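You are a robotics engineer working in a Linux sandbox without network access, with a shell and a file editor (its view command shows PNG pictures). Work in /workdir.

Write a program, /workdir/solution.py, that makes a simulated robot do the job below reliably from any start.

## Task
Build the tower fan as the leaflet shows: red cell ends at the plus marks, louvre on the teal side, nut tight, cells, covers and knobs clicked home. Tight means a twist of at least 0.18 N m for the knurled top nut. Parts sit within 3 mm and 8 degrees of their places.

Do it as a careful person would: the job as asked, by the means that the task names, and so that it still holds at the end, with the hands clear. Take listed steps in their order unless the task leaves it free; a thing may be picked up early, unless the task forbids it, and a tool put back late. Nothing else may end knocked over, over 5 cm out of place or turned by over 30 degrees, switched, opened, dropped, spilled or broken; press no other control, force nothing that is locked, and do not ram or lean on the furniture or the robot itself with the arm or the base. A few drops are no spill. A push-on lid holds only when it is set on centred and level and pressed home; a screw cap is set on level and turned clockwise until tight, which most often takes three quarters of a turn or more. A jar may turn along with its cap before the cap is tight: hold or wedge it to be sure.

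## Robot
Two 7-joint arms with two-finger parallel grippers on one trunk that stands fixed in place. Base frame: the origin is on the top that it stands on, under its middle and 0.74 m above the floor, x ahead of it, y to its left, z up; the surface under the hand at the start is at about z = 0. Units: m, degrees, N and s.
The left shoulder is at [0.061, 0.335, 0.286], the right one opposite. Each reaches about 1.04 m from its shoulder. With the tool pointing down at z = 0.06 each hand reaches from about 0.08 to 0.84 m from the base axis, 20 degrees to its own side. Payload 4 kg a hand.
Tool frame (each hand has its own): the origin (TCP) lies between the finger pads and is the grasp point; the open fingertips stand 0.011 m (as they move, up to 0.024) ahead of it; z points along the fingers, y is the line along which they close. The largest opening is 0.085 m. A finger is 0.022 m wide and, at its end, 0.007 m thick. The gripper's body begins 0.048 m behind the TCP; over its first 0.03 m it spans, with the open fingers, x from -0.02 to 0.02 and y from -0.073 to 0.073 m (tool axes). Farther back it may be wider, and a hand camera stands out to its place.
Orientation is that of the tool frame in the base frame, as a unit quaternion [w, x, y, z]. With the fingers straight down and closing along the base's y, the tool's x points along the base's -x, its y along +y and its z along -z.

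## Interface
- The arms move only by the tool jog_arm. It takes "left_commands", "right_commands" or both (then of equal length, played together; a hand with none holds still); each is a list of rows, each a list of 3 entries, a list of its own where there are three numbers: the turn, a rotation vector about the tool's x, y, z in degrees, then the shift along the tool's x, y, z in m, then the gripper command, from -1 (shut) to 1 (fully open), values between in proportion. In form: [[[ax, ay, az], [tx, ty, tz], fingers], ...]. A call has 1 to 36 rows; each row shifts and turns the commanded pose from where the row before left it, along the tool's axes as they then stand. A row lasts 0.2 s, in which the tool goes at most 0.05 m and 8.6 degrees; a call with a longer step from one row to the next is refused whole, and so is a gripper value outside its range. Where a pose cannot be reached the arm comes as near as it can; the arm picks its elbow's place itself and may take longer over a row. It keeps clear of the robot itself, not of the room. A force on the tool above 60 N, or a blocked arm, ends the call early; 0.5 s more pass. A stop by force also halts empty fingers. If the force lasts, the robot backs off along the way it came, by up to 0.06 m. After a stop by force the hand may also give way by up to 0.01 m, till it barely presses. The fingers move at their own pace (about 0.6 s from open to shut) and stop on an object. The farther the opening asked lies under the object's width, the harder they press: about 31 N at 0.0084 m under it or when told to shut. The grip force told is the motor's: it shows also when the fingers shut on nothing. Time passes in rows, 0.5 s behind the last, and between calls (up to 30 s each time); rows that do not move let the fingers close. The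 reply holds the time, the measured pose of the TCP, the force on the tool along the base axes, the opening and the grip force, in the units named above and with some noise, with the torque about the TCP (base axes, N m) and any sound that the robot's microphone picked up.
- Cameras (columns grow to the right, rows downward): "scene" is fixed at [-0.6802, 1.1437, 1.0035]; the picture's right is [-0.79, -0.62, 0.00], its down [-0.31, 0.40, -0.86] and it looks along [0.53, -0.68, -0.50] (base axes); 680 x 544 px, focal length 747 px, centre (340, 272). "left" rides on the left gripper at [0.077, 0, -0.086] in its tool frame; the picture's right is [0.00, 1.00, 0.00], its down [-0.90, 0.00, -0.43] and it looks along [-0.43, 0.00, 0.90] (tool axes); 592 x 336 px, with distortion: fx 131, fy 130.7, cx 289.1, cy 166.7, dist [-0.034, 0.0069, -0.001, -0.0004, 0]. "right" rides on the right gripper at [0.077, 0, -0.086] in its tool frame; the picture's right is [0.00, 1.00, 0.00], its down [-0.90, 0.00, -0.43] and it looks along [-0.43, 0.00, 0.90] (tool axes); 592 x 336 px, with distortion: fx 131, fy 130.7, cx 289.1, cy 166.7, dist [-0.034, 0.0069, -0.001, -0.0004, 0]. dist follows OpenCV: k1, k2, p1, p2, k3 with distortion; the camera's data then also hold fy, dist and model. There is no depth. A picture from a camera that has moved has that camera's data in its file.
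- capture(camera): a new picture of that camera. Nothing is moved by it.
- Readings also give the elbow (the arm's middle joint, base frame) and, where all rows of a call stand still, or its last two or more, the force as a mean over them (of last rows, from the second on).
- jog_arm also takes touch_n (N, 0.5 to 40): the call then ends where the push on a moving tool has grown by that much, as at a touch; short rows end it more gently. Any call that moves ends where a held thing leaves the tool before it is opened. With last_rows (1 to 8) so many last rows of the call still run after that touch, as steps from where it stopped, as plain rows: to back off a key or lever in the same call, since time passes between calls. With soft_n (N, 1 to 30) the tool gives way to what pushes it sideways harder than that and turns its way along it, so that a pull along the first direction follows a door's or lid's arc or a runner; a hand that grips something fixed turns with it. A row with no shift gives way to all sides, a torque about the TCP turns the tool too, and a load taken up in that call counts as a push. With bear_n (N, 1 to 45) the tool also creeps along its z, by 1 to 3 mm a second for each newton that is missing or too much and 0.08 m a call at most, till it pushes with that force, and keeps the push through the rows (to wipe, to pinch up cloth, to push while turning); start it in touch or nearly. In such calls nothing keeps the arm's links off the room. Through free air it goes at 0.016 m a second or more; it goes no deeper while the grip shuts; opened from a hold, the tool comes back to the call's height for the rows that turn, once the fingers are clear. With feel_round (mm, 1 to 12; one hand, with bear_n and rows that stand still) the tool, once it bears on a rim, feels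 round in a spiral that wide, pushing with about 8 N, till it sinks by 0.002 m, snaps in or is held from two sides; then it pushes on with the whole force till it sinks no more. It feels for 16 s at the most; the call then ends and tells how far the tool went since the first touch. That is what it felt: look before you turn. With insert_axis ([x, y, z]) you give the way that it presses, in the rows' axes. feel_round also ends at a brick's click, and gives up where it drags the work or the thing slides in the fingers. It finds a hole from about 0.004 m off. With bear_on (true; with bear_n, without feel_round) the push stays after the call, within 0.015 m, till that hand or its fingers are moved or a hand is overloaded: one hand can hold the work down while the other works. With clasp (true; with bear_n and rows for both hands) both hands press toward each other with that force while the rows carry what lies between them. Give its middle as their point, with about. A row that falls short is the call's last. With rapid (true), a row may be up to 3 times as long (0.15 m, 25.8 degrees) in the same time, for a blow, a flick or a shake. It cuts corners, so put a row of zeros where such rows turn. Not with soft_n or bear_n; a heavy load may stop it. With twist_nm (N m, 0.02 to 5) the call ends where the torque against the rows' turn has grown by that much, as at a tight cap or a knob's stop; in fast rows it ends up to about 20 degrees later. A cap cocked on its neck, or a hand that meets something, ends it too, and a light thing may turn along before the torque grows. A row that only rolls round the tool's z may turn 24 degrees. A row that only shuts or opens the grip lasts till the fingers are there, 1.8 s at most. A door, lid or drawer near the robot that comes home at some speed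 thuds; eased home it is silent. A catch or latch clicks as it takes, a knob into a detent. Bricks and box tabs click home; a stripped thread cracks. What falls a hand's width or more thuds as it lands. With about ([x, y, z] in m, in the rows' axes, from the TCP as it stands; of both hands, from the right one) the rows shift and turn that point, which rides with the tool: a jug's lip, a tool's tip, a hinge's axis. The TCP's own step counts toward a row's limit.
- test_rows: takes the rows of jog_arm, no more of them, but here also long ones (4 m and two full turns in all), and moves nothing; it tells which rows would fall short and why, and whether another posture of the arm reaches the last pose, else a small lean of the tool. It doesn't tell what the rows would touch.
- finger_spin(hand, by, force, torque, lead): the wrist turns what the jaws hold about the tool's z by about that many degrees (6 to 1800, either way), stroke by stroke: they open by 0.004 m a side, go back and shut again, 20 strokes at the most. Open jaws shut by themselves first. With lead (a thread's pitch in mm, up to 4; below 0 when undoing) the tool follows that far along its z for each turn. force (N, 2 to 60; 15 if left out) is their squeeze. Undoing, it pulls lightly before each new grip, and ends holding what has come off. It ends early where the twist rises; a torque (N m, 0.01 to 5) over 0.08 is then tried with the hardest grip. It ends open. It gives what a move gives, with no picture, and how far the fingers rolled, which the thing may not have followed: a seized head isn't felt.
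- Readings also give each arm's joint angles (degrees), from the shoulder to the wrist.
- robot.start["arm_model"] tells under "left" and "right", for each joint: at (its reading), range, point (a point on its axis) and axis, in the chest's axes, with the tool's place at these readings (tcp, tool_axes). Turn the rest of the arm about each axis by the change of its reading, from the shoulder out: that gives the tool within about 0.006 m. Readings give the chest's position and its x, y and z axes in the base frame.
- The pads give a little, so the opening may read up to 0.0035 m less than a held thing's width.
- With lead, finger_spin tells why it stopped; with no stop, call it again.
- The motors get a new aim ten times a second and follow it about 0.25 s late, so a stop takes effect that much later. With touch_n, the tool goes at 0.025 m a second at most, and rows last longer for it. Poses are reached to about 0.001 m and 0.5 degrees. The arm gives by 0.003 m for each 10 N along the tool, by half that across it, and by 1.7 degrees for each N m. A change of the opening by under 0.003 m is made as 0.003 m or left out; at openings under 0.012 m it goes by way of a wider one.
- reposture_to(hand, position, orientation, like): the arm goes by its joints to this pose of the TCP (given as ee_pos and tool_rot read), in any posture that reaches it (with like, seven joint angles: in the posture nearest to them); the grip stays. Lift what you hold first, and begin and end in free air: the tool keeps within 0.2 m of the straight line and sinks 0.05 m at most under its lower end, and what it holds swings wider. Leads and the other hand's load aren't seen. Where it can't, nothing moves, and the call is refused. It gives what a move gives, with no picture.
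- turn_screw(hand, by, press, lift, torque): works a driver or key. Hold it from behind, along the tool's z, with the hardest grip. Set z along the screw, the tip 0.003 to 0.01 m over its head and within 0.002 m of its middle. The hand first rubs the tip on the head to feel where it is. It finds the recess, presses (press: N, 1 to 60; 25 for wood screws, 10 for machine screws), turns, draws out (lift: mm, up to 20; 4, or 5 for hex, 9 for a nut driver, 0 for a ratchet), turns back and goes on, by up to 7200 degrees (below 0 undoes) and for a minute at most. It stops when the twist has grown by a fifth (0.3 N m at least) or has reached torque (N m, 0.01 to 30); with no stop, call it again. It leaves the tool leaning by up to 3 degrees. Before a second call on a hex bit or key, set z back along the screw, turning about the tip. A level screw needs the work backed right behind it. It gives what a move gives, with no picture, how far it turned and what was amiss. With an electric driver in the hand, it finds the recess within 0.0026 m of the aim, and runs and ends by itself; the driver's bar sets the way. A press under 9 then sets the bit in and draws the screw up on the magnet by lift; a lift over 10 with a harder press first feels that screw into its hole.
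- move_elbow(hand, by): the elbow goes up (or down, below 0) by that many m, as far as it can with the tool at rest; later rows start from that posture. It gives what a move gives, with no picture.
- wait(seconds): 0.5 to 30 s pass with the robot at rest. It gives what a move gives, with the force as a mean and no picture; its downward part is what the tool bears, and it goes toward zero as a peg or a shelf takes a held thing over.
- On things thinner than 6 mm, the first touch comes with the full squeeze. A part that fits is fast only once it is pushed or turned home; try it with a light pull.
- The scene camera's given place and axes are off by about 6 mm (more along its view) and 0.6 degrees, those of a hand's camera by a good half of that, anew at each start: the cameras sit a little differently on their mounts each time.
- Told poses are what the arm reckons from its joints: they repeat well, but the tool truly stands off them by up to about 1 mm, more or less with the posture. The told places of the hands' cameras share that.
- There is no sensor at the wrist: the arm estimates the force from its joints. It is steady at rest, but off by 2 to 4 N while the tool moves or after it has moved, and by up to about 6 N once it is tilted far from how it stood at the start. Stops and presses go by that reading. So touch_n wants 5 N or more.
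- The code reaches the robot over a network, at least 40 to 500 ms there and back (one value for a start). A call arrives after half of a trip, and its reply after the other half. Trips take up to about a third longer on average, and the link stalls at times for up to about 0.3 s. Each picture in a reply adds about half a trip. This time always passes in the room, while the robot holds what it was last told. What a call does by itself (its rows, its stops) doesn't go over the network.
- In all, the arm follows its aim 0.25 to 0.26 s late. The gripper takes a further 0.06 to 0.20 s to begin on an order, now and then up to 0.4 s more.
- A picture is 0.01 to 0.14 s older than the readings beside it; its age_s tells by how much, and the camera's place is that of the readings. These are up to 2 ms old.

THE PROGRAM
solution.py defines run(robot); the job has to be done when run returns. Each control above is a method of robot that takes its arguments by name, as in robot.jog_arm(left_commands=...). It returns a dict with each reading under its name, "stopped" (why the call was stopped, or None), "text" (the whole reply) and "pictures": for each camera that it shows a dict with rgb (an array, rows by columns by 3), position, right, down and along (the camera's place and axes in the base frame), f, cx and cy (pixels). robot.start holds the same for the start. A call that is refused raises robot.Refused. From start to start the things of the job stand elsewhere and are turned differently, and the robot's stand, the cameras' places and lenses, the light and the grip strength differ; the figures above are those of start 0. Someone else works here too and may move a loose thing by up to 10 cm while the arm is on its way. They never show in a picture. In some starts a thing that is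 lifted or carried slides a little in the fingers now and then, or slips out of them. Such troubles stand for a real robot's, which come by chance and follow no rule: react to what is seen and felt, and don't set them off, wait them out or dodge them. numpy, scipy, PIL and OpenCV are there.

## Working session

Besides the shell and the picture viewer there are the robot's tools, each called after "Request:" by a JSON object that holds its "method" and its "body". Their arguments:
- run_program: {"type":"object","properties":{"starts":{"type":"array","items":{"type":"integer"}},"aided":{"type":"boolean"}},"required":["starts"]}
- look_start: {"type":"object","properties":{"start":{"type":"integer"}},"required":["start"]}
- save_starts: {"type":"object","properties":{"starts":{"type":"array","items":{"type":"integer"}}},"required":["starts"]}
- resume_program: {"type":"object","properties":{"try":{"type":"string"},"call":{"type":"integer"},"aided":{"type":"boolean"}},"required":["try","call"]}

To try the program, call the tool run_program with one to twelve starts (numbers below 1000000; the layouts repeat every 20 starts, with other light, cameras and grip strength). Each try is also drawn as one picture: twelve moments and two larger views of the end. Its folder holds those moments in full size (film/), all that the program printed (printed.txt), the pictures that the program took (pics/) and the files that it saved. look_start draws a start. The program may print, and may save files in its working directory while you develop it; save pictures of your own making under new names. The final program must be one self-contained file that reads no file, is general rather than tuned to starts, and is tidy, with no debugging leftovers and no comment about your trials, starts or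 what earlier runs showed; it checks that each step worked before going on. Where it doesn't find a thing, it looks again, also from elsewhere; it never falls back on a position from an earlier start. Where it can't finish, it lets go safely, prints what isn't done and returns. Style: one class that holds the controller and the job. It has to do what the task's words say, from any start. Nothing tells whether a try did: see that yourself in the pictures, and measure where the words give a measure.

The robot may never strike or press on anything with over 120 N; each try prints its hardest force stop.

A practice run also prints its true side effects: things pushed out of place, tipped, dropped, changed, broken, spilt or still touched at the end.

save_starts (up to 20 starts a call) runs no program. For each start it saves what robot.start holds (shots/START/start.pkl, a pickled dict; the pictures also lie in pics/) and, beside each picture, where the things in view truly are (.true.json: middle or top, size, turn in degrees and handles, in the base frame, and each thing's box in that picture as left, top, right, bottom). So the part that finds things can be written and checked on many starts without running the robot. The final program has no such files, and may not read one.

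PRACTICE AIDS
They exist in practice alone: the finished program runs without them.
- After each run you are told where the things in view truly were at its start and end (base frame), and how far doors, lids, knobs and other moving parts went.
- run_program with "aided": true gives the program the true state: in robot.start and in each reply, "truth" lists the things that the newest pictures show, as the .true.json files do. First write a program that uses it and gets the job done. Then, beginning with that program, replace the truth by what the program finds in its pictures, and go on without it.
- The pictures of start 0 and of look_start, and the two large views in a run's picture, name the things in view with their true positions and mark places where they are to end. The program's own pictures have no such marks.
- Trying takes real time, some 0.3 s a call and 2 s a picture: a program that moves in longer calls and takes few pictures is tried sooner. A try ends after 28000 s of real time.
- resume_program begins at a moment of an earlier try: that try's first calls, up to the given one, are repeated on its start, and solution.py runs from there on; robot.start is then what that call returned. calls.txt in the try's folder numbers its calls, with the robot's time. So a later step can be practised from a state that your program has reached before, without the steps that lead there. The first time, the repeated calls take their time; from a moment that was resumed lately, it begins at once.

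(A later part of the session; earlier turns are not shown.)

```bash
cd /workdir && cat src/d_planning.py; sed -n 76,135p src/b_shapes.py; sed -n 185,207p src/f_finding.py; sed -n 1,22p src/k_motion.py; sed -n 135,200p src/k_motion.py; sed -n 150,190p src/c_parts.py; ls -d runs/*/ | awk -F'start' '{n=$2+0; if (n%20==4||n%20==8) print $0}' | while read d; do echo $d $(ls $d | grep -c "cap.*mesh"); done
```

```text
# ---------------------------------------------------------------- planning

Way = namedtuple("Way", "poses joints cost")
Plan = namedtuple("Plan", "hand part grip opening way cost")
JOINT_WEIGHTS = np.array([1.0, 1.0, 0.8, 0.8, 0.5, 0.5, 0.25])
SWIVELS = (0, -25, 25, -55, 55)
TIGHTEST = 1.0 * MM
HOVER = 0.045
CARRY_HEIGHT = 0.185
LEEWAY = 4 * MM  # over the table, from where a part is lowered by feel


def loosened(width):
    """The opening that lets go of a part."""
    return max(width + 6 * MM, 13 * MM)


def crowding(room):
    return 2 * (1 - room / 0.012).clip(0) ** 2


def best_way(arm, paths, beads, solids, near, bias=0.0):
    """The cheapest of some paths of tool poses (paths x poses x 4 x 4) with the posture at its start, or None."""
    if not len(paths):
        return None
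    paths = np.array(paths)
    count, length = paths.shape[:2]
    room = clearance(solids, placed_beads(paths.reshape(-1, 4, 4), beads), beads[:, 3]).reshape(count, length).min(1)
    open_paths = np.flatnonzero(room > TIGHTEST)
    if not len(open_paths):
        return None
    index, joints = postures(arm, paths[open_paths, -1], SWIVELS)
    index = open_paths[index]
    cost = (crowding(room) + bias)[index]
    margin, wrist = np.full(len(index), np.inf), np.full(len(index), np.inf)
    for k in reversed(range(length)):
        if not len(index):
            return None
        joints, reached = follow(arm, joints, paths[index, k], 3)
        margin = np.minimum(margin, limit_margin(arm, joints))
        wrist = np.minimum(wrist, np.minimum(np.abs(joints[:, 5]), joints[:, 3] - 0.2))
        keep = reached & (margin > np.radians(2)) & (wrist > np.radians(6))
        if k in (0, length - 1):
            free = arm_clearance(arm, joints[keep], solids, beads[-1:])
            cost[keep] += np.where(free > 4 * MM, 0.5 * crowding(free / 2.5), np.inf)
            keep &= np.isfinite(cost)
        index, joints, cost, margin, wrist = (a[keep] for a in (index, joints, cost, margin, wrist))
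    if not len(index):
        return None
    cost += (1 - margin / np.radians(15)).clip(0) ** 2 + (1 - wrist / np.radians(25)).clip(0) ** 2
    cost += 0.12 * np.linalg.norm((joints - near) * JOINT_WEIGHTS, axis=1) + 0.3 * np.abs(joints[:, 2])
    cost += 4 * sum(np.abs(joints - posture).max(1) < 0.7 for posture in arm.shunned)
    best = np.argmin(cost)
    return Way(paths[index[best]], joints[best], float(cost[best]))


def line(a, b, count):
    """Poses along a straight line, with both ends."""
    return np.array([blend(a, b, share) for share in np.linspace(0, 1, count)])


def way_down(at):
    """Poses that lead from afar to the hovering place over a tool pose, and from there straight down."""
    hover = raised(at, HOVER)
    return [shifted(hover, 0.04 * EZ - 0.03 * at[:3, 2]), hover, raised(at, HOVER / 2), at]


def sweep_is_free(arm, a, b, solids, beads, needed):
    """Whether the arm can swing straight from one posture to another."""
    joints = np.linspace(a, b, int(np.linalg.norm((b - a) * JOINT_WEIGHTS) / 0.03) + 3)
    tool = forward(arm, joints)[0][:, 7]
    along = unit(tool[-1] - tool[0])
    share = ((tool - tool[0]) @ along).clip(0, np.linalg.norm(tool[-1] - tool[0]))
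    if np.linalg.norm(tool - tool[0] - np.outer(share, along), axis=1).max() > 0.15:
        return False
    if tool[:, 2].min() < min(tool[0, 2], tool[-1, 2]) - 0.035:
        return False
    return all(arm_clearance(arm, part, solids, beads).min() > needed for part in (joints[1::4], joints[1:-1]))


def tool_track(arm, a, b):
    """The tool's poses, a row apart, in a straight swing from one posture to another."""
    fine = tool_poses(*forward(arm, np.linspace(a, b, 200))[::2])
    shift = np.linalg.norm(np.diff(fine[:, :3, 3], axis=0), axis=1)
    turn = np.linalg.norm(rotation_vector(fine[:-1, :3, :3].transpose(0, 2, 1) @ fine[1:, :3, :3]), axis=1)
    rows = np.r_[0, np.cumsum(np.maximum(shift / 0.04, np.degrees(turn) / 7))]
    return fine[np.searchsorted(rows, np.linspace(0, rows[-1], int(rows[-1]) + 2)[1:]).clip(0, 199)]


def can_trace(arm, joints, track, end, solids):
    """Whether the arm, moving its joints as little as it can, follows a track freely and ends near `end`."""
    trace = [joints]
    for pose in track:
        posture, reached = follow(arm, trace[-1][None], pose[None], 3)
        if not reached[0] or np.abs(posture[0] - trace[-1]).max() > 0.3:
            return False
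        trace.append(posture[0])
    trace = np.array(trace)
    return (np.abs(trace[-1] - end).max() < np.radians(35) and limit_margin(arm, trace).min() > np.radians(4)
            and arm_clearance(arm, trace, solids, hand_beads(0)[-1:]).min() > 0.01)


def find_route(arm, start, goal, solids, beads, rng, direct):
    """Postures that lead from `start` to `goal` in free straight swings (in one only if `direct`), or None."""
    ends = np.array([start, goal])
    room = np.minimum(arm_clearance(arm, ends, solids, beads), 0.022) - 2 * MM
    if direct and sweep_is_free(arm, start, goal, solids, beads, room.min()):
        return [goal]
    for spread in (0.06, 0.12, 0.2):
        seeds = start + rng.uniform(-0.15, 1.15, (120, 1)).clip(0, 1) * (goal - start)
        seeds += rng.normal(0, 2 * spread, seeds.shape)
        points, _, rotation = forward(arm, seeds)
        poses = tool_poses(points, rotation)
        poses[:, :2, 3] = (poses[:, :2, 3] + rng.normal(0, spread / 2, (120, 2))).clip((-0.2, -0.7), (0.45, 0.7))
        poses[:, 2, 3] = rng.uniform(0.16, 0.26 + spread, 120)
        nodes = follow(arm, seeds, poses, 4)[0]
        nodes = nodes[limit_margin(arm, nodes) > np.radians(5)]
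        nodes = np.vstack([ends, nodes[arm_clearance(arm, nodes, solids, beads) > 0.025]])
        needed = np.r_[room, np.full(len(nodes) - 2, 0.02)]
        length = np.linalg.norm((nodes[:, None] - nodes) * JOINT_WEIGHTS, axis=2) + 0.5
        length[0, 1] = length[1, 0] = np.inf
        checked = set()
        for _ in range(150):
            before = dijkstra(length, indices=1, return_predecessors=True)[1]
            if before[0] < 0:
                break
            path = [0]
            while path[-1] != 1:
                path.append(before[path[-1]])
            for i, j in zip(path, path[1:]):
                if (i, j) not in checked and not sweep_is_free(
                        arm, nodes[i], nodes[j], solids, beads, min(needed[i], needed[j])):
                    length[i, j] = length[j, i] = np.inf
                    break
                checked.add((i, j))
            else:
                return list(nodes[path[1:]])
    return None


def fingertip(opening):
    """How far the fingertips stand ahead of the TCP."""
    return np.sqrt(0.0575 ** 2 - (opening / 2 - 0.0057) ** 2) - 0.033


def hand_beads(opening):
    """Spheres (x, y, z, radius in the tool's frame) that fill a hand, its camera and its wrist."""
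    half, tip = opening / 2 / MM, fingertip(opening) / MM
    finger = [(x, half + 3.5, tip - 3.5, 3.5) for x in (-8, -2.7, 2.7, 8)]
    finger += [(x, half + 6.5, tip - back, 6.5) for x in (-5, 5) for back in (12, 22, 32)]
    joint, corner = (half + 8, tip - 45), (half + 26, tip - 52)
    finger += [(x, y, z, 8) for x in (-12, 0, 12) for y, z in np.linspace(joint, (13, -70), 3)]
    finger += [(x, y, z, 10) for x in (-5, 5) for y, z in np.linspace(corner, (55 + half / 5, -82), 3)]
    finger += [(x, y, -58, 10) for x in (-10, 0, 10) for y in (5, 15)]
    finger += [(0, 20, -86, 21), (0, 42, -90, 15), (-38, 14, -97, 20), (-38, 14, -112, 20),
               (84, 10, -95, 18), (84, 10, -108, 18), (60, 25, -170, 28)]
    middle = [(0, 0, -back, radius) for back, radius in ((112, 41), (145, 44), (185, 46), (225, 46), (265, 46))]
    middle += [(56, 0, -124, 16), (76, 0, -124, 16), (62, 0, -170, 28)]
    return np.array(finger + [(x, -y, z, r) for x, y, z, r in finger] + middle) * MM


def placed_beads(poses, beads):
    return beads[:, :3] @ poses[:, :3, :3].transpose(0, 2, 1) + poses[:, None, :3, 3]


def tool_poses(points, rotation):
    poses = np.tile(np.eye(4), (len(points), 1, 1))
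    poses[:, :3, :3], poses[:, :3, 3] = rotation, points[:, 7]
    return poses


def column(arm):
    return tube(arm.points[0] * (1, 1, 0), arm.points[0] * (1, 1, 0) + 0.3 * EZ, 0.056)


def arm_solids(arm, joints):
    """An arm as an obstacle."""
    points, _, rotation = forward(arm, joints[None])
    ends = [(points[0, a], points[0, b], unit(points[0, b] - points[0, a])) for a, b in ((1, 3), (3, 5), (5, 6))]
    hand = [block((-58, 102), (-50, 50), (-190, -76)), block((-22, 22), (-75, 75), (-95, 25))]
    return ([column(arm)] + [tube(a - 0.05 * way, b + 0.05 * way, 0.056) for a, b, way in ends]
            + posed(frame(points[0, 7], rotation[0]), hand))


def arm_clearance(arm, joints, solids, beads):
    """For each posture, how far the arm and the `beads` that ride on its tool keep from solids and the arm itself."""
    points, _, rotation = forward(arm, joints)
    shoulder, elbow, wrist = points[:, 1:2], points[:, 3:4], points[:, 5:6]
    upper = shoulder + np.linspace(0.42, 1, 5)[:, None] * (elbow - shoulder)
    fore = elbow + np.linspace(0.2, 1, 5)[:, None] * (wrist - elbow)
    hand = placed_beads(tool_poses(points, rotation), beads)
    along = unit(elbow - shoulder)
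    share = ((hand - shoulder) * along).sum(2, keepdims=True).clip(0, 0.42)
    own = (np.linalg.norm(hand - shoulder - share * along, axis=2) - beads[:, 3] - 0.056).min(1)
    links = clearance(solids, np.hstack([upper, fore]), np.full(10, 0.06))
    return np.minimum(np.minimum(own, links), clearance(solids, hand, beads[:, 3]))
def front_wall(views, others):
    """Solids for the cartons and the leaning leaflet that stand where the free table ends."""
    grid = lattice(((0.3, 0.62), WORKTOP[1]), 0)
    shares, seen = colour_share(views, grid.reshape(-1, 3), "table", others)
    taken = clearance(others, grid.reshape(-1, 1, 3), np.zeros(1)) < 8 * MM
    shares[taken], seen[taken] = 1, 1
    evidence = gaussian_filter1d(((shares - 0.35) * seen.clip(0, 0.2)).reshape(grid.shape[:2]), 3, axis=1).cumsum(0)
    known = evidence.max(0) > 0.8
    y = grid[0, :, 1]
    front = np.interp(y, y[known], grid[evidence.argmax(0), 0, 0][known]) if known.any() else np.full(len(y), 0.38)
    strips, solids = np.array_split(np.arange(len(y)), 25), []
    fronts = np.array([np.percentile(front[strip], 25) / MM for strip in strips])
    fronts[1:-1] = np.maximum(fronts[1:-1], np.minimum(fronts[:-2], fronts[2:]) - 10)
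    for strip, x in zip(strips, fronts):
        across = y[strip[0]] / MM - 2, y[strip[-1]] / MM + 2
        solids += [block((x, 900), across, (0, 185)), block((x + 50, 900), across, (0, 290))]
    return solids


def set_back(solids):
    """The front wall's solids without their margin, in which a part may lie."""
    return posed(frame(10 * MM * EX), solids)


# ---------------------------------------------------------------- the controller and the job

# Places for the left hand to look from (x, y, yaw, pitch); the right hand's are their mirror images.
LOOKOUTS = [(0.28, 0.10, 0, 10), (0.13, 0.12, 0, -15), (0.29, 0.42, 0, 10), (0.12, 0.57, 60, 0)]
MORE_LOOKOUTS = [(-0.05, 0.55, 130, 0), (-0.03, 0.18, 200, 0), (0.25, 0.25, 0, 0)]
SEARCH_ORDER = ("cover", "plate", "cell", "drum", "motor", "knob", "side", "louvre", "mesh", "nut")
PLAIN, SURE, DOUBTFUL = 0.6, 0.45, 0.3  # scores of sightings
# How far a part may be off in the fingers (tool axes, mm and degrees): off the table, out of the rack, after slides.
SQUARE_HOLD, LEANING_HOLD = (0.8, 0.4, 0.7, 0.4, 0.4, 0.4), (0.8, 0.4, 0.7, 0.5, 1.5, 0.5)
SLID_HOLDS = (2.5, 0.5, 2.5, 0.5, 3, 0.5), (5, 0.5, 5, 0.5, 12, 0.5)
# The same for a part that is to be taken up (the room's axes).
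RACKED_SPREAD, ASKEW_SPREAD = (0.5, 0.5, 0.3, 0.3, 0.3, 0.5), (1, 1, 0.1, 0.1, 0.1, 1)
# The same for the base or the rack, as a rule and after a nudge.
HOST_SPREAD, SHIFTED_SPREAD = (2, 2, 0.6, 0, 0, 1.5), (7, 7, 0, 0, 0, 4)
AMPLE, CRAMPED = 2.0, 3.5  # costs of the ways to a part's seat
CARRY_PACE = 0.02  # m a row; a part that falls from a slow hand does not roll far
GIVE = 0.55 * MM  # how far a press is aimed past its spot, for each newton
NUDGE, OPEN_MIDDLE = 0.05, (0.27, 0)  # the stroke that pushes a part, and where both hands reach best
PECKS = (0, 2, -2, 3.5, -3.5)  # mm along the base at which a part is tried in its guides
NUT_TORQUE_LIGHT, NUT_TORQUE_NEEDED, NUT_TORQUE = 0.07, 0.2, 0.25
            raise Setback(f"the {hand} hand fell short")

    def set_jaws(self, hand, opening):
        self.jaws[hand] = float(np.clip(opening, 0, WIDEST))
        self.jog(hand, rest=2)

    # ------------------------------------------------------------ travel

    def obstacles(self, hand, *ignored, at_rest=False):
        """What an arm must keep clear of, with the other arm where it is or at rest."""
        other = HANDS[1 - HANDS.index(hand)]
        solids = self.room + MAST + [column(self.arms[hand])]
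        solids += arm_solids(self.arms[other], self.rests[other] if at_rest else self.joints(other))
        return solids + self.others(*ignored)

    def fixtures(self, surely=False):
        """What stands fixed on the table: the room that it may take up, or that it surely does."""
        cartons = self.room[1:] if self.walls_seen else []
        return MAST + [column(arm) for arm in self.arms.values()] + (set_back(cartons) if surely else cartons)

    def others(self, *ignored):
        """The solids of all things but those named and the one in hand."""
        ignored += (self.held.part, *self.riders(self.held.part)) if self.held else ()
        return [solid for thing in self.things if thing not in ignored for solid in bulk(thing)]

    def beads(self, hand):
        beads = hand_beads(self.opening(hand))
        if self.held and self.held.hand == hand:
            beads = np.vstack([beads_in(posed(self.held.in_hand, self.shape_of(self.held.part).solids)), beads])
        return beads

    def travel(self, hand, joints, more_obstacles=()):
        """Takes the arm to a posture through free air, by another route if the robot refuses one."""
        arm, solids, beads = self.arms[hand], self.obstacles(hand) + list(more_obstacles), self.beads(hand)
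        for attempt in range(6):
            if self.stands_at(hand, joints):
                return
            route = find_route(arm, self.joints(hand), joints, solids, beads, self.rng, direct=not attempt)
            if route is None:
                continue
            with suppress(Refusal):
                for posture, start in zip(route, [self.joints(hand)] + route):
                    track = tool_track(arm, start, posture)
                    if can_trace(arm, self.joints(hand), track, posture, solids):
                        self.jog(hand, *track, pace=CARRY_PACE if self.held else 0.049)
                    else:
                        self.swing(hand, start)
                    self.swing(hand, posture)
                return
        arm.shunned.append(joints)
        raise Refusal(f"the {hand} arm finds no free way")

    def stands_at(self, hand, joints):
        both = np.array([joints, self.joints(hand)])
        points, _, rotation = forward(self.arms[hand], both)
        length, angle = gap(*tool_poses(points, rotation))
        return (length < 4 * MM and angle < 2 and np.linalg.norm(points[0, 3] - points[1, 3]) < 0.05
                and np.abs(both[0] - both[1]).max() < 0.6)

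    def swing(self, hand, joints):
        """Goes by the joints to a posture."""
        if self.stands_at(hand, joints):
            return
        pose = tool_pose(self.arms[hand], joints)
        x, y, z, w = Rotation.from_matrix(pose[:3, :3]).as_quat()
        self.order("reposture_to", hand=hand, position=pose[:3, 3].tolist(), orientation=[w, x, y, z],
    return Step(name, kind, seat, entry * MM, slack * MM, release * MM, push, np.multiply(spot, MM))


CLICK, FIRM, HARDEST = 34, 14, 40
STEPS = [
    make_step("first cell", "cell", (0, -46.1, 23), 14, 7.5, push=CLICK),
    make_step("second cell", "cell", (0, 46.1, 23), 14, 7.5, push=CLICK),
    make_step("first cover", "cover", (0, -46.1, 25), 19, 6, push=CLICK),
    make_step("second cover", "cover", (0, 46.1, 25), 19, 6, push=CLICK),
    make_step("ring motor", "motor", (0, 0, 23), 138, 18, release=10),
    make_step("first drum", "drum", (0, 0, 48), 120, 8),
    make_step("second drum", "drum", (0, 0, 80), 88, 8),
    make_step("third drum", "drum", (0, 0, 112), 56, 8),
    make_step("first side", "side", (29, 0, 73), 13, 5, push=FIRM),
    make_step("second side", "side", (-29, 0, 73), 13, 5, yaw=180, push=FIRM),
    make_step("louvre", "louvre", (0, -22.4, 72.5), 118, 40, release=30, push=FIRM, spot=(0, -1)),
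    make_step("mesh", "mesh", (0, 22.4, 72.5), 118, 40, release=30, push=FIRM, spot=(0, 1)),
    make_step("top plate", "plate", (0, 0, 137), 24, 3.5, push=FIRM, spot=(0, 21)),
    make_step("nut", "nut", (0, 0, 149.5), 13, 9.5, release=5),
    make_step("first knob", "knob", (26.1, 0, 146.5), 9, 4.5, push=CLICK, spot=(2, 0)),
    make_step("second knob", "knob", (-26.1, 0, 146.5), 9, 4.5, push=CLICK, spot=(-2, 0)),
]


def touches(spot, yaws, pitches):
    """Poses of the shut fingers that rest on a spot from above, and what each costs."""
    poses, costs = [], []
    for yaw, pitch in itertools.product(yaws, pitches):
        rotation = pointing_down(yaw, pitch)
        poses.append(frame(spot + rotation @ (np.sign(pitch) * 10.5 * MM, 0, -fingertip(0)), rotation))
        costs.append((pitch / 45) ** 2)
    return np.array(poses), np.array(costs)


def presses(step):
    """The touches, in the base's frame, that press on a part in its seat.

    A knob jams unless the fingertips lie flat on it; a panel may wedge between them if it is in line with their gap.
    """
    spot = step.seat[:3, 3] + (*step.spot, limits_of(KINDS[step.kind].solids)[1][2])
    if step.kind == "knob":
runs/023_start128/ 4
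runs/027_start144/ 4
runs/027_start148/ 4
runs/031_start164/ 4
runs/031_start168/ 4
runs/032_start184/ 4
runs/033_start188/ 0
runs/037_start204/ 0
runs/042_start204/ 4
runs/043_start208/ 0
runs/044_start224/ 4
runs/046_start228/ 0
runs/047_start244/ 0
runs/047_start248/ 0
runs/048_start4/ 0
runs/050_start264/ 0
runs/050_start268/ 0
```

```bash
cd /workdir && sed -n 58,203p src/l_sight.py; sed -n 60,134p src/k_motion.py; cat dev.sh; ls tails
```

```text
        """Looks for a thing where it was and, unless it seems to be there, within `reach`. Whether it was found."""
        shape, others = self.shape_of(thing), self.others(thing, *self.riders(thing))
        seen = sighting(views, shape, thing.pose, others)
        if seen.support > (0.25 if thing.inspected else 0.55) or seen.score > SURE:
            seen, reach = seen._replace(score=max(seen.score, SURE)), min(reach, 0.03)
        rest = shifted(thing.pose, -thing.pose[:3, 3] * (1, 1, 0))
        rest = frame(rotation=spin(EZ, -yaw_of(rest))) @ rest
        area = np.clip(thing.pose[:2, 3:] + (-reach, reach), *np.array(WORKTOP).T[..., None])
        elsewhere = self.search(views, shape, rest, area, others)
        seen = elsewhere if elsewhere.score > seen.score + 0.05 else seen
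        if seen.score < DOUBTFUL:
            return False
        self.note(thing, sharpened(views, shape, seen, others).pose)
        return True

    def find_fixtures(self, views):
        """Finds the base, the rack with its panels, and the cartons."""
        for kind, content in (("base", []), ("rack", RACKED)):
            host = next((thing for thing in self.things if thing.kind == kind), None)
            if host:
                self.spot(host, views, 1.5)
                continue
            seen = self.search(views, carrying(kind, content), np.eye(4), WORKTOP, self.others())
            if seen.score < DOUBTFUL and seen.support < 0.5:
                raise Setback(f"the {kind} is not to be seen")
            host = Thing(kind, seen.pose)
            self.things += [host] + [Thing(name, host.pose @ seat, host, seat) for name, seat in content]
            self.base = self.base or host
        if not self.walls_seen:
            self.room = [TABLE] + front_wall(views, self.others())

    def missing(self, kind):
        return sum(step.kind == kind for step in STEPS) - sum(thing.kind == kind for thing in self.things)

    def find_parts(self, views):
        """Finds the loose parts, as they stand upright on the table."""
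        for needed in (SURE, DOUBTFUL):
            for kind in SEARCH_ORDER:
                while self.missing(kind) and kind not in dict(RACKED):
                    seen = self.search(views, KINDS[kind], resting(KINDS[kind], UP), WORKTOP, self.others())
                    if seen.score < needed and seen.support < PLAIN:
                        break
                    self.things.append(Thing(kind, seen.pose))
            if not self.walls_seen:
                self.room, self.walls_seen = [TABLE] + front_wall(views, self.others()), True

    def circle_base(self, hand):
        """Pictures of the base from four sides."""
        self.make_way_for(hand)
        offsets = [np.zeros(3)] + [spin(EZ, yaw) @ EX * radius for radius in (0.04, 0.08) for yaw in range(0, 360, 45)]
        paths = [[frame(self.base.pose[:3, 3] + offset + 0.195 * EZ, pointing_down(yaw + 40 * k)) for k in range(7)]
                 for offset in offsets for yaw in range(0, 360, 45)]
        way, views = self.free_way(hand, paths, np.repeat(20 * np.linalg.norm(offsets, axis=1), 8)), []
        if way:
            self.travel(hand, way.joints)
            for pose in way.poses[::2]:
                self.move(hand, pose, rest=2)
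                views.append(self.look(hand))
        return views

    def get_bearings(self):
        """Finds out how the cameras sit on the hands, and where everything is."""
        views = self.survey()
        self.find_fixtures(views)
        for hand in reversed(HANDS):
            views += self.circle_base(hand)
            own = nearest_views([view for view in views if view.hand == hand], self.base.pose, 7)
            if len(own) < 2:
                raise Setback(f"the {hand} camera does not show the base")
            others = self.others(self.base) + posed(self.base.pose, KINDS["base"].extras)
            mount, pose, support = fit_mount(own, KINDS["base"].solids, self.base.pose, others)
            if support < 0.4:
                raise Setback("the base does not show alike in all pictures")
            self.mounts[hand] = mount
            self.note(self.base, pose)
        views = [view._replace(pose=twisted(view.told, self.mounts[view.hand])) for view in views]
        self.find_fixtures(views)
        self.find_parts(views)
        self.find_lost_parts(views)

    def look_again(self):
        """Checks on everything on the table, and looks for what has got lost."""
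        views = self.survey()
        self.find_fixtures(views)
        for part in [thing for thing in self.things if thing.kind in SEARCH_ORDER and not thing.host]:
            if part.askew or not self.spot(part, views, 0.02):
                self.forget(part)
        self.find_lost_parts(views)

    def find_lost_parts(self, views):
        """Looks from near by for each missing part, at the likeliest places first."""
        for name in [name for name in SEARCH_ORDER for _ in range(self.missing(name))]:
            best = UNSEEN
            for place in self.likely_places(name, views):
                seen = self.inspect(name, place)
                if seen.score > DOUBTFUL and np.linalg.norm(seen.pose[:3, 3] - place) > 0.06:
                    seen = self.inspect(name, seen.pose[:3, 3])
                best = max(best, seen, key=score_of)
                if best.score > PLAIN:
                    break
            if best.score > DOUBTFUL:
                self.things.append(Thing(name, best.pose, inspected=True))
                self.seat_if_in_place(self.things[-1])

    def likely_places(self, name, views):
        """Where to look for a missing part: where it seems to lie, where it was last, on the base and in the rack."""
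        kind, others = KINDS[name], self.others()
        found = [seen for rest in kind.rests
                 for seen in self.sightings(views, kind, resting(kind, rest), WORKTOP, others)]
        found.sort(key=score_of, reverse=True)
        clues = [self.last_seen[name]] if name in self.last_seen else []
        clues += [thing.pose[:3, 3] for thing in self.things if thing.kind not in SEARCH_ORDER]
        places, height = [], min(step.seat[2, 3] for step in STEPS if step.kind == name and not self.seated(step))
        for place in ([seen.pose[:3, 3] for seen in found if seen.score > SURE] + clues
                      + [seen.pose[:3, 3] for seen in found]):
            if all(np.linalg.norm((place - other)[:2]) > 0.05 for other in places):
                is_taken = any(distance(solid, place * (1, 1, 0)) < 0.01 for solid in others)
                places.append(np.r_[place[:2], max(height, 0.07) if is_taken else 0.01])
        return places[:6]

    def inspect(self, name, place):
        """The best sighting of a part round a place, in pictures from near by."""
        views = self.close_views(place, 2 * np.linalg.norm(KINDS[name].solids[0].half))
        if len(views) < 2:
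            return UNSEEN
        seats = [raised(self.base.pose @ step.seat, height) for step in STEPS
                 if step.kind == name and not self.seated(step) for height in (0, 0.7 * step.slack)]
        return find_stray(views, name, place, seats, self.things, self.room[1:])

    def seat_if_in_place(self, part):
        """Takes note of it if a part has fallen into its place."""
        for step in STEPS:
            if step.kind == part.kind and not self.seated(step):
                for turn in KINDS[part.kind].turns:
                    off = inverse(self.base.pose @ step.seat) @ part.pose @ turn
                    if (np.abs(off[:3, 3]) < (3 * MM, 3 * MM, step.slack)).all() and gap(off, np.eye(4))[1] < 9:
                        return self.seat(part, step.seat, step)

    def close_views(self, place, size):
        """Slanting pictures from all round a place, where there may be a thing of some size."""
        views, unknown = [], tube(place * (1, 1, 0), place + EZ * size / 2, size / 2)
        self.rise()
        for azimuth in np.arange(0, 360, 72) + self.rng.uniform(0, 72):
            options = list(itertools.product((0.15, 0.19, 0.24, 0.3), (45, 60, 75), (0, 20, -20)))
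            paths = [[looking_at(place, reach, azimuth + aside, elevation)] for reach, elevation, aside in options]
            costs = [15 * reach + elevation / 30 + abs(aside) / 40 for reach, elevation, aside in options]
        self.things, self.base, self.held, self.last_seen = [], None, None, {}
        self.roomy = None
        self.clicked, self.jammed, self.pecks, self.attempt = False, False, None, 0
        self.room, self.walls_seen, self.surveyed = list(UNSEEN_ROOM), False, False
        self.rests = {hand: self.rest_posture(hand) for hand in HANDS}

    # ------------------------------------------------------------ readings and simple moves

    def order(self, control, **arguments):
        try:
            self.state = getattr(self.robot, control)(**arguments)
        except self.robot.Refused as refusal:
            raise Refusal(f"{control} was refused: {refusal}")
        for sound in re.findall(r"\b(snap|click|pop)\b", self.state["text"]):
            self.clicked = sound != "pop"
        hold = self.held
        if hold and not self.jaws[hold.hand] and (
                "left the tool" in (self.state["stopped"] or "") or self.opening(hold.hand) < hold.width - 6 * MM):
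            hold.part.pose = self.load_pose()
            self.held, self.aim[hold.hand] = None, self.tool(hold.hand)
            raise self.lost(hold.part, "has left the fingers")
        return self.state

    def forget(self, part):
        """Forgets a part, but for where it was last."""
        if part.kind in SEARCH_ORDER:
            self.things.remove(part)
            self.last_seen[part.kind] = part.pose[:3, 3]

    def lost(self, part, how):
        """Forgets a part, and gives the setback that tells why."""
        self.forget(part)
        return Setback(f"the {part.kind} {how}")

    def joints(self, hand):
        return np.radians(self.state[hand + "_joint angles"])

    def told(self, hand):
        w, x, y, z = self.state[hand + "_tool_rot"]
        return frame(self.state[hand + "_ee_pos"], Rotation.from_quat([x, y, z, w]).as_matrix())

    def tool(self, hand):
        """The tool's pose as the hand's camera would have it."""
        return shifted(self.told(hand), self.bias[hand])

    def opening(self, hand):
        return self.state[hand + "_gripper_width"]

    def force(self, hand):
        return np.array(self.state[hand + "_contact_force"])

    def jog(self, hand, *poses, pace=0.035, rest=0, **options):
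        """Straight moves through the poses, `pace` m a row, then `rest` still rows. True unless it was stopped."""
        fingers = float(2 * self.jaws[hand] / WIDEST - 1)
        track = [self.aim[hand]]
        for pose in poses:
            start, (length, angle) = track[-1], gap(track[-1], pose)
            count = int(max(length / pace, angle / 8.4)) + 1
            track += [blend(start, pose, (k + 1) / count) for k in range(count)]
        track += track[-1:] * rest
        steps = [inverse(a) @ b for a, b in zip(track, track[1:])]
        rows = [[np.degrees(rotation_vector(s[:3, :3])).tolist(), s[:3, 3].tolist(), fingers] for s in steps]
        for first in range(0, len(rows), 36):
            if self.order("jog_arm", **{hand + "_commands": rows[first:first + 36]}, **options)["stopped"]:
                self.aim[hand] = self.tool(hand)
                return False
        self.aim[hand] = self.tool(hand) if "bear_n" in options or "soft_n" in options else track[-1]
        return True

    def move(self, hand, *poses, **options):
        """A jog that has to arrive."""
        if not self.jog(hand, *poses, **options):
            raise Setback(f"the {hand} hand was stopped: {self.state['stopped']}")
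        length, angle = gap(self.tool(hand), self.aim[hand])
        if length > 8 * MM or angle > 3:
#!/bin/bash
cd /workdir; cat tails/log.py tails/${1:-full}.py > /tmp/t.py && ./build.sh /tmp/t.py
common.py
drops.py
forced.py
full.py
log.py
n1.py
r1.py
res.py
roll.py
x1.py
x2.py
x3.py
x4.py
```

```bash
cd /workdir && cat tails/roll.py tails/full.py; sed -n 1,80p tails/log.py; grep -n "WORKTOP =\|TABLE =\|OFF_THE_TABLE =" -A1 src/*.py; sed -n 45,76p src/b_shapes.py; sed -n 88,94p src/a_geometry.py
```

```text
def run(robot):
    s=FanBuilder(Spy(robot)); rng=np.random.default_rng(int(robot.start['pictures']['scene']['rgb'].astype(int).sum()))
    def truth(cams):
        out=[]
        for c in cams:
            t=s.robot.capture(camera=c).get('truth') or []; out+=t['things'] if isinstance(t,dict) else t
        return out
    try:
        s.rise(); s.persist('looking round',s.get_bearings)
        conds=[(0.04,0.16),(0.014,0.16),(0.014,0.08)]; k0=rng.integers(3); done=[]
        for n,kind in enumerate(['drum','drum','drum','cell','cell','motor','nut','knob','knob']):
            try:
                parts=[t for t in s.things if t.kind==kind and t not in done]
                if not parts: continue
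                pace,H=conds[(k0+n)%3]
                if not s.take(parts,s.open_places(parts[0],UP)): print('cannot take',kind); continue
                h=s.held.hand; part=s.held.part; done.append(part)
                paths=[];costs=[]
                solids=s.others()+s.fixtures()
                for _ in range(400):
                    c=np.r_[rng.uniform(.15,.38),rng.uniform(-.3,.3),0]; a=rng.choice([90,270])+rng.normal(0,25); d=spin(EZ,a)[:,0]
                    room=clearance(solids,(c+np.outer([0,.03,.06,.1,.15,.2],d)+.01*EZ)[None],np.zeros(6),.06)[0]
                    Rm=pointing_down(rng.uniform(0,360),np.degrees(np.arcsin(s.aim[h][2,0])))
                    paths.append([frame(c+H*EZ+d*pace*k,Rm) for k in (-4.3,-2,0,2,3.7)]); costs.append(-100*room)
                o=np.argsort(costs)[:60]
                way=best_way(s.arms[h],[paths[i] for i in o],s.beads(h),s.obstacles(h,at_rest=True),s.joints(h),np.array(costs)[o])
                if not way: print('no way'); s.put_aside(); continue
                s.make_way_for(h); s.travel(h,way.joints); s.move(h,way.poses[0],rest=2)
                step=way.poses[0][:3,:3].T@(way.poses[-1][:3,3]-way.poses[0][:3,3])/8
                op=2*(s.held.width+8*MM)/WIDEST-1; s.jaws[h]=s.held.width+8*MM
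                s.held=None; s.things.remove(part)
                s.order('jog_arm',**{h+'_commands':[[[0,0,0],step.tolist(),-1.0 if k<4 else float(op)] for k in range(8)]}); s.aim[h]=s.tool(h)
                s.rise(); s.order('wait',seconds=8)
                c=way.poses[2][:3,3]; known=[t.pose[:3,3] for t in s.things if t.kind==kind]
                def pick(L): return [t for t in L if NAMES.get(t['name'])==kind and all(np.linalg.norm(p-t['centre'])>0.012 for p in known)]
                T=pick(truth([h])) or pick(truth(['scene',HANDS[1-HANDS.index(h)]]))
                for x,y,yaw,pitch in LOOKOUTS[:3]:
                    for hand,side in (('left',1),('right',-1)):
                        if T: break
                        w=s.free_way(hand,[[frame((x,y*side,.3),pointing_down(yaw*side,pitch))]],0.)
                        if w: s.make_way_for(hand); s.travel(hand,w.joints); T=pick(truth([hand]))
                if not T: print('ROLL',kind,pace,H,'None',R(c,0)); continue
                T.sort(key=lambda t:np.linalg.norm(np.array(t['centre'])-c))
                e=np.array(T[0]['centre']); print('ROLL',kind,pace,H,round(np.linalg.norm((e-c)[:2])*1000),R(c,0),R(e,0),len(T),T[0]['tilt'])
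                part.pose=standing(*e,T[0]['yaw'])@frame(rotation=spin(EX,T[0]['tilt'])); s.things.append(part)
            except Setback as e:
                print('setback',e); s.rise()
                if s.held: s.put_aside()
        print('END',s.robot.calls)
    except Exception: print(traceback.format_exc())
def run(robot):
    s=Logged(Spy(robot))
    try: s.build(); print('END',s.robot.calls,s.state['clock'])
    except Exception: print(traceback.format_exc()); raise

import pickle, time, os, sys, builtins, re, traceback
LOG=open('log.txt','w')
def print(*a): builtins.print(*a,file=LOG,flush=True)
NAMES={'tower base':'base','ring motor':'motor','top plate':'plate','impeller drum':'drum','grooved side':'side','slatted louvre':'louvre','intake mesh':'mesh','knurled top nut':'nut','tower cell':'cell','cell cover':'cover','fluted knob':'knob'}
def R(a,n=1,k=1000): return (np.asarray(a)*k).round(n).tolist()
def short(t):
    t=re.sub(r'(left|right) joints allow a turn.*','',t); t=re.sub(r'stopped in row.*the force on the tool changed by as much as was asked.*','TOUCH',t)
    return re.sub(r'\s+',' ',' '.join(l for l in t.split('\n') if not re.match(r'(left|right)_|chest|clock',l)))[:400]
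class Spy:
    def __init__(s,robot): s.r=robot; s.start=robot.start; s.Refused=robot.Refused; s.calls=0; s.last=None
    def __getattr__(s,name):
        def call(**a):
            s.calls+=1; s.last=getattr(s.r,name)(**a); return s.last
        return call
_fit=fit_shape
FITS=[]
def fit_shape(*a,**k):
    f=_fit(*a,**k); FITS.append(f); return f
_sighting=sighting
SIGHTS=[]
def sighting(*a,**k):
    f=_sighting(*a,**k); SIGHTS.append(f); return f
class Logged(FanBuilder):
    verbose=False; tag='survey'; truth=(); t_grasp=0; nominal=None
    def order(self, control, **a):
        try: r=FanBuilder.order(self,control,**a)
        except Refusal as e: print('  REFUSED',self.robot.calls,control,R(a.get('position',[0]),0),a.get('like') and np.round(a['like']).tolist(),self.held and self.held.part.kind,str(e)[-60:]); raise
        except Setback as e:
            h=a.get('hand') or ('left' if 'left_commands' in a else 'right')
            print('  LOST',self.robot.calls,control,R(self.state[h+'_ee_pos'],0),'after',round(self.state['clock']-self.t_grasp,1),'s',short(self.state['text'])[:70]); raise
        h=a.get('hand') or ('left' if 'left_commands' in a else 'right')
        if self.verbose or r['stopped'] or 'heard' in r['text']:
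            print('  #',self.robot.calls,control,{k:v for k,v in a.items() if 'commands' not in k and k not in('like','orientation','position','insert_axis')},R(r[h+'_ee_pos']),'z',self.held and R(self.load_pose()[2,3]),'F',r[h+'_contact_force'],'Tz',r[h+'_torque'][2],'w',r[h+'_gripper_width'],'|',short(r['text']))
        return r
    def move(self,hand,*p,**k):
        try: return FanBuilder.move(self,hand,*p,**k)
        except Setback as e:
            if 'short' in str(e): g=gap(self.tool(hand),self.aim[hand]); print('  SHORT',self.robot.calls,R(g[0]),round(g[1],1),k,R(self.aim[hand][:3,3],0),self.state[hand+'_joint angles'],short(self.state['text']))
            raise
    def state_dict(self):
        return dict(things=[(t.kind,t.pose,t.host and self.things.index(t.host),t.seat) for t in self.things],steps=[t.step and t.step.name for t in self.things],room=[tuple(s) for s in self.room],walls_seen=self.walls_seen,
            held=self.held and dict(vars(self.held),part=self.things.index(self.held.part)),bias=dict(self.bias),aim=dict(self.aim),jaws=dict(self.jaws),last_seen=dict(self.last_seen),mounts=dict(self.mounts),arms={h:tuple(a) for h,a in self.arms.items()})
    def restore(self,d):
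        self.things=[Thing(k,p,h,s) for k,p,h,s in d['things']]
        for t in self.things: t.host=None if t.host is None else self.things[t.host]
        for t,n in zip(self.things,d.get('steps',[])): t.step=next((s for s in STEPS if s.name==n),None)
        self.base=next((t for t in self.things if t.kind=='base'),None); self.room=[Solid(*r) for r in d['room']]; self.walls_seen=self.surveyed=d['walls_seen']; self.pecks=itertools.cycle(PECKS)
        self.held=d['held'] and SimpleNamespace(**dict(d['held'],part=self.things[d['held']['part']]))
        for k in ('bias','aim','jaws','mounts','last_seen'): setattr(self,k,dict(d.get(k,{})))
    def look(self,hand):
        v=FanBuilder.look(self,hand); r=self.robot.last; d=dict(r['pictures'][hand]); t=r.get('truth') or []
        self.truth=t['things'] if isinstance(t,dict) else t
        d.update(truth=self.truth,read={k:v for k,v in self.state.items() if k not in('pictures','truth','arm_model')},hand=hand,tag=self.tag,mount=self.mounts[hand],**self.state_dict())
        pickle.dump(d,open(f'cap_{self.robot.calls:04d}_{self.tag}.pkl','wb'))
        return v
    def err(self,kind,pose):
        c=[t for t in self.truth if NAMES.get(t['name'])==kind]
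        if not c: return ''
        P=[standing(*t['centre'][:2],t['centre'][2]-(0.076 if kind=='base' else 0),t['yaw']) for t in c]; k=int(np.argmin([gap(p,pose)[0] for p in P]))
        n=len(KINDS[kind].turns); per=360 if kind=='base' else 360/n
        return f"err {R(pose[:3,3]-P[k][:3,3])} yaw {0 if per<90 else round((yaw_of(pose)-c[k]['yaw']+per/2)%per-per/2,1)} tilt {tilt_of(pose):.1f}/{c[k]['tilt']}"
    def check_hold(self,view,*a):
        g=self.held.grasped; n=len(FITS); h=self.held
        try: return FanBuilder.check_hold(self,view,*a)
        finally: e=h.in_hand@inverse(g); print('  hold',self.robot.calls,[round(f.support,2) for f in FITS[n:]],round(FITS[n].evidence,2),'moved',R(h.in_hand[:3,3]-g[:3,3]),R(rotation_vector(e[:3,:3]),1,57.3),self.err(h.part.kind,view.told@inverse(CAMERA)@h.in_hand),'| nominal',self.nominal is not None and self.err(h.part.kind,view.told@inverse(CAMERA)@self.nominal)[4:])
    def check_host(self,host,view):
        b=host.pose; n=len(FITS)
        try: return FanBuilder.check_host(self,host,view)
        finally: print('  tower' if host is self.base else '  rack',self.robot.calls,round(FITS[n].support,2),'moved',R(host.pose[:3,3]-b[:3,3]),self.err(host.kind,host.pose))
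    def press(self,part,force):
        self.tag='press_'+part.kind; e=FanBuilder.press(self,part,force); print('  pressed',part.kind,force,'excess',R(e),'clicked',self.clicked); return e
    def bring_out(self,parts,seat):
        print('  BRING_OUT',self.robot.calls,[(R(p.pose[:3,3],0),round(tilt_of(p.pose))) for p in parts]); return FanBuilder.bring_out(self,parts,seat)
    def nudge(self,part):
        self.tag='take_'+part.kind; b=part.pose; self.verbose=True
        try: FanBuilder.nudge(self,part)
        finally: self.verbose=False; print('  NUDGE',self.robot.calls,part.kind,R(b[:3,3],0),R(part.pose[:3,3],0))
    def set_down(self,goals):
        p=self.held.part; FanBuilder.set_down(self,goals); print('  set down',p.kind,R(p.pose[:3,3],0),self.err(p.kind,p.pose))
src/b_shapes.py:74:TABLE = block((-2000, 2000), (-2000, 2000), (-200, 0))
src/b_shapes.py-75-UNSEEN_ROOM = [TABLE, block((380, 900), (-900, 900), (0, 185)), block((530, 900), (-900, 900), (0, 275))]
--
src/f_finding.py:28:WORKTOP = ((-0.18, 0.6), (-0.84, 0.66))
src/f_finding.py:29:OFF_THE_TABLE = [block((-9e5, -150), (-9e5, 9e5), (-9e5, 2))] + [
src/f_finding.py-30-    block((-9e5, 9e5), y, (-9e5, 2)) for y in ((-9e5, -810), (630, 9e5))]
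def clearance(solids, centres, radii, cap=0.03):
    """For each set of spheres (sets x spheres x 3), how far it keeps from the solids, up to `cap`."""
    result = np.full(len(centres), cap)
    if not len(centres):
        return result
    low, high = (centres - radii[:, None]).min(1), (centres + radii[:, None]).max(1)
    for solid in solids:
        middle, extent = solid.pose[:3, 3], np.abs(solid.pose[:3, :3]) @ solid.half + cap
        near = np.flatnonzero(((low < middle + extent) & (high > middle - extent)).all(1) & (result > 0))
        if len(near):
            result[near] = np.minimum(result[near], (distance(solid, centres[near]) - radii).min(1))
    return result


def beads_in(solids):
    """Spheres (x, y, z, radius) that roughly fill the solids."""
    beads = []
    for solid in solids:
        radius = max(solid.half.min(), 5 * MM)
        spans = [np.linspace(-h, h, int(np.ceil(1.4 * h / radius)) + 1) for h in (solid.half - 0.7 * radius).clip(0)]
        beads += [(*apply(solid.pose, point), radius) for point in itertools.product(*spans)]
    return np.array(beads)


# ---------------------------------------------------------------- the robot's body

WIDEST = 85 * MM
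MAST = [peg(112, (0, 100)), block((-115, 86), (-36, 36), (90, 135)), tube((0, 0, 0.12), (-0.15, 0, 0.75), 0.025),
        block((-300, 0), (-130, 130), (700, 950))]
TABLE = block((-2000, 2000), (-2000, 2000), (-200, 0))
UNSEEN_ROOM = [TABLE, block((380, 900), (-900, 900), (0, 185)), block((530, 900), (-900, 900), (0, 275))]



def pointing_down(yaw, pitch=0.0, roll=0.0):
    """Tool rotation with the camera's side toward `yaw`; a positive pitch lifts the camera's side."""
    return spin(EZ, yaw) @ np.diag([1.0, -1.0, -1.0]) @ spin(EX, roll) @ spin(EY, pitch)
```

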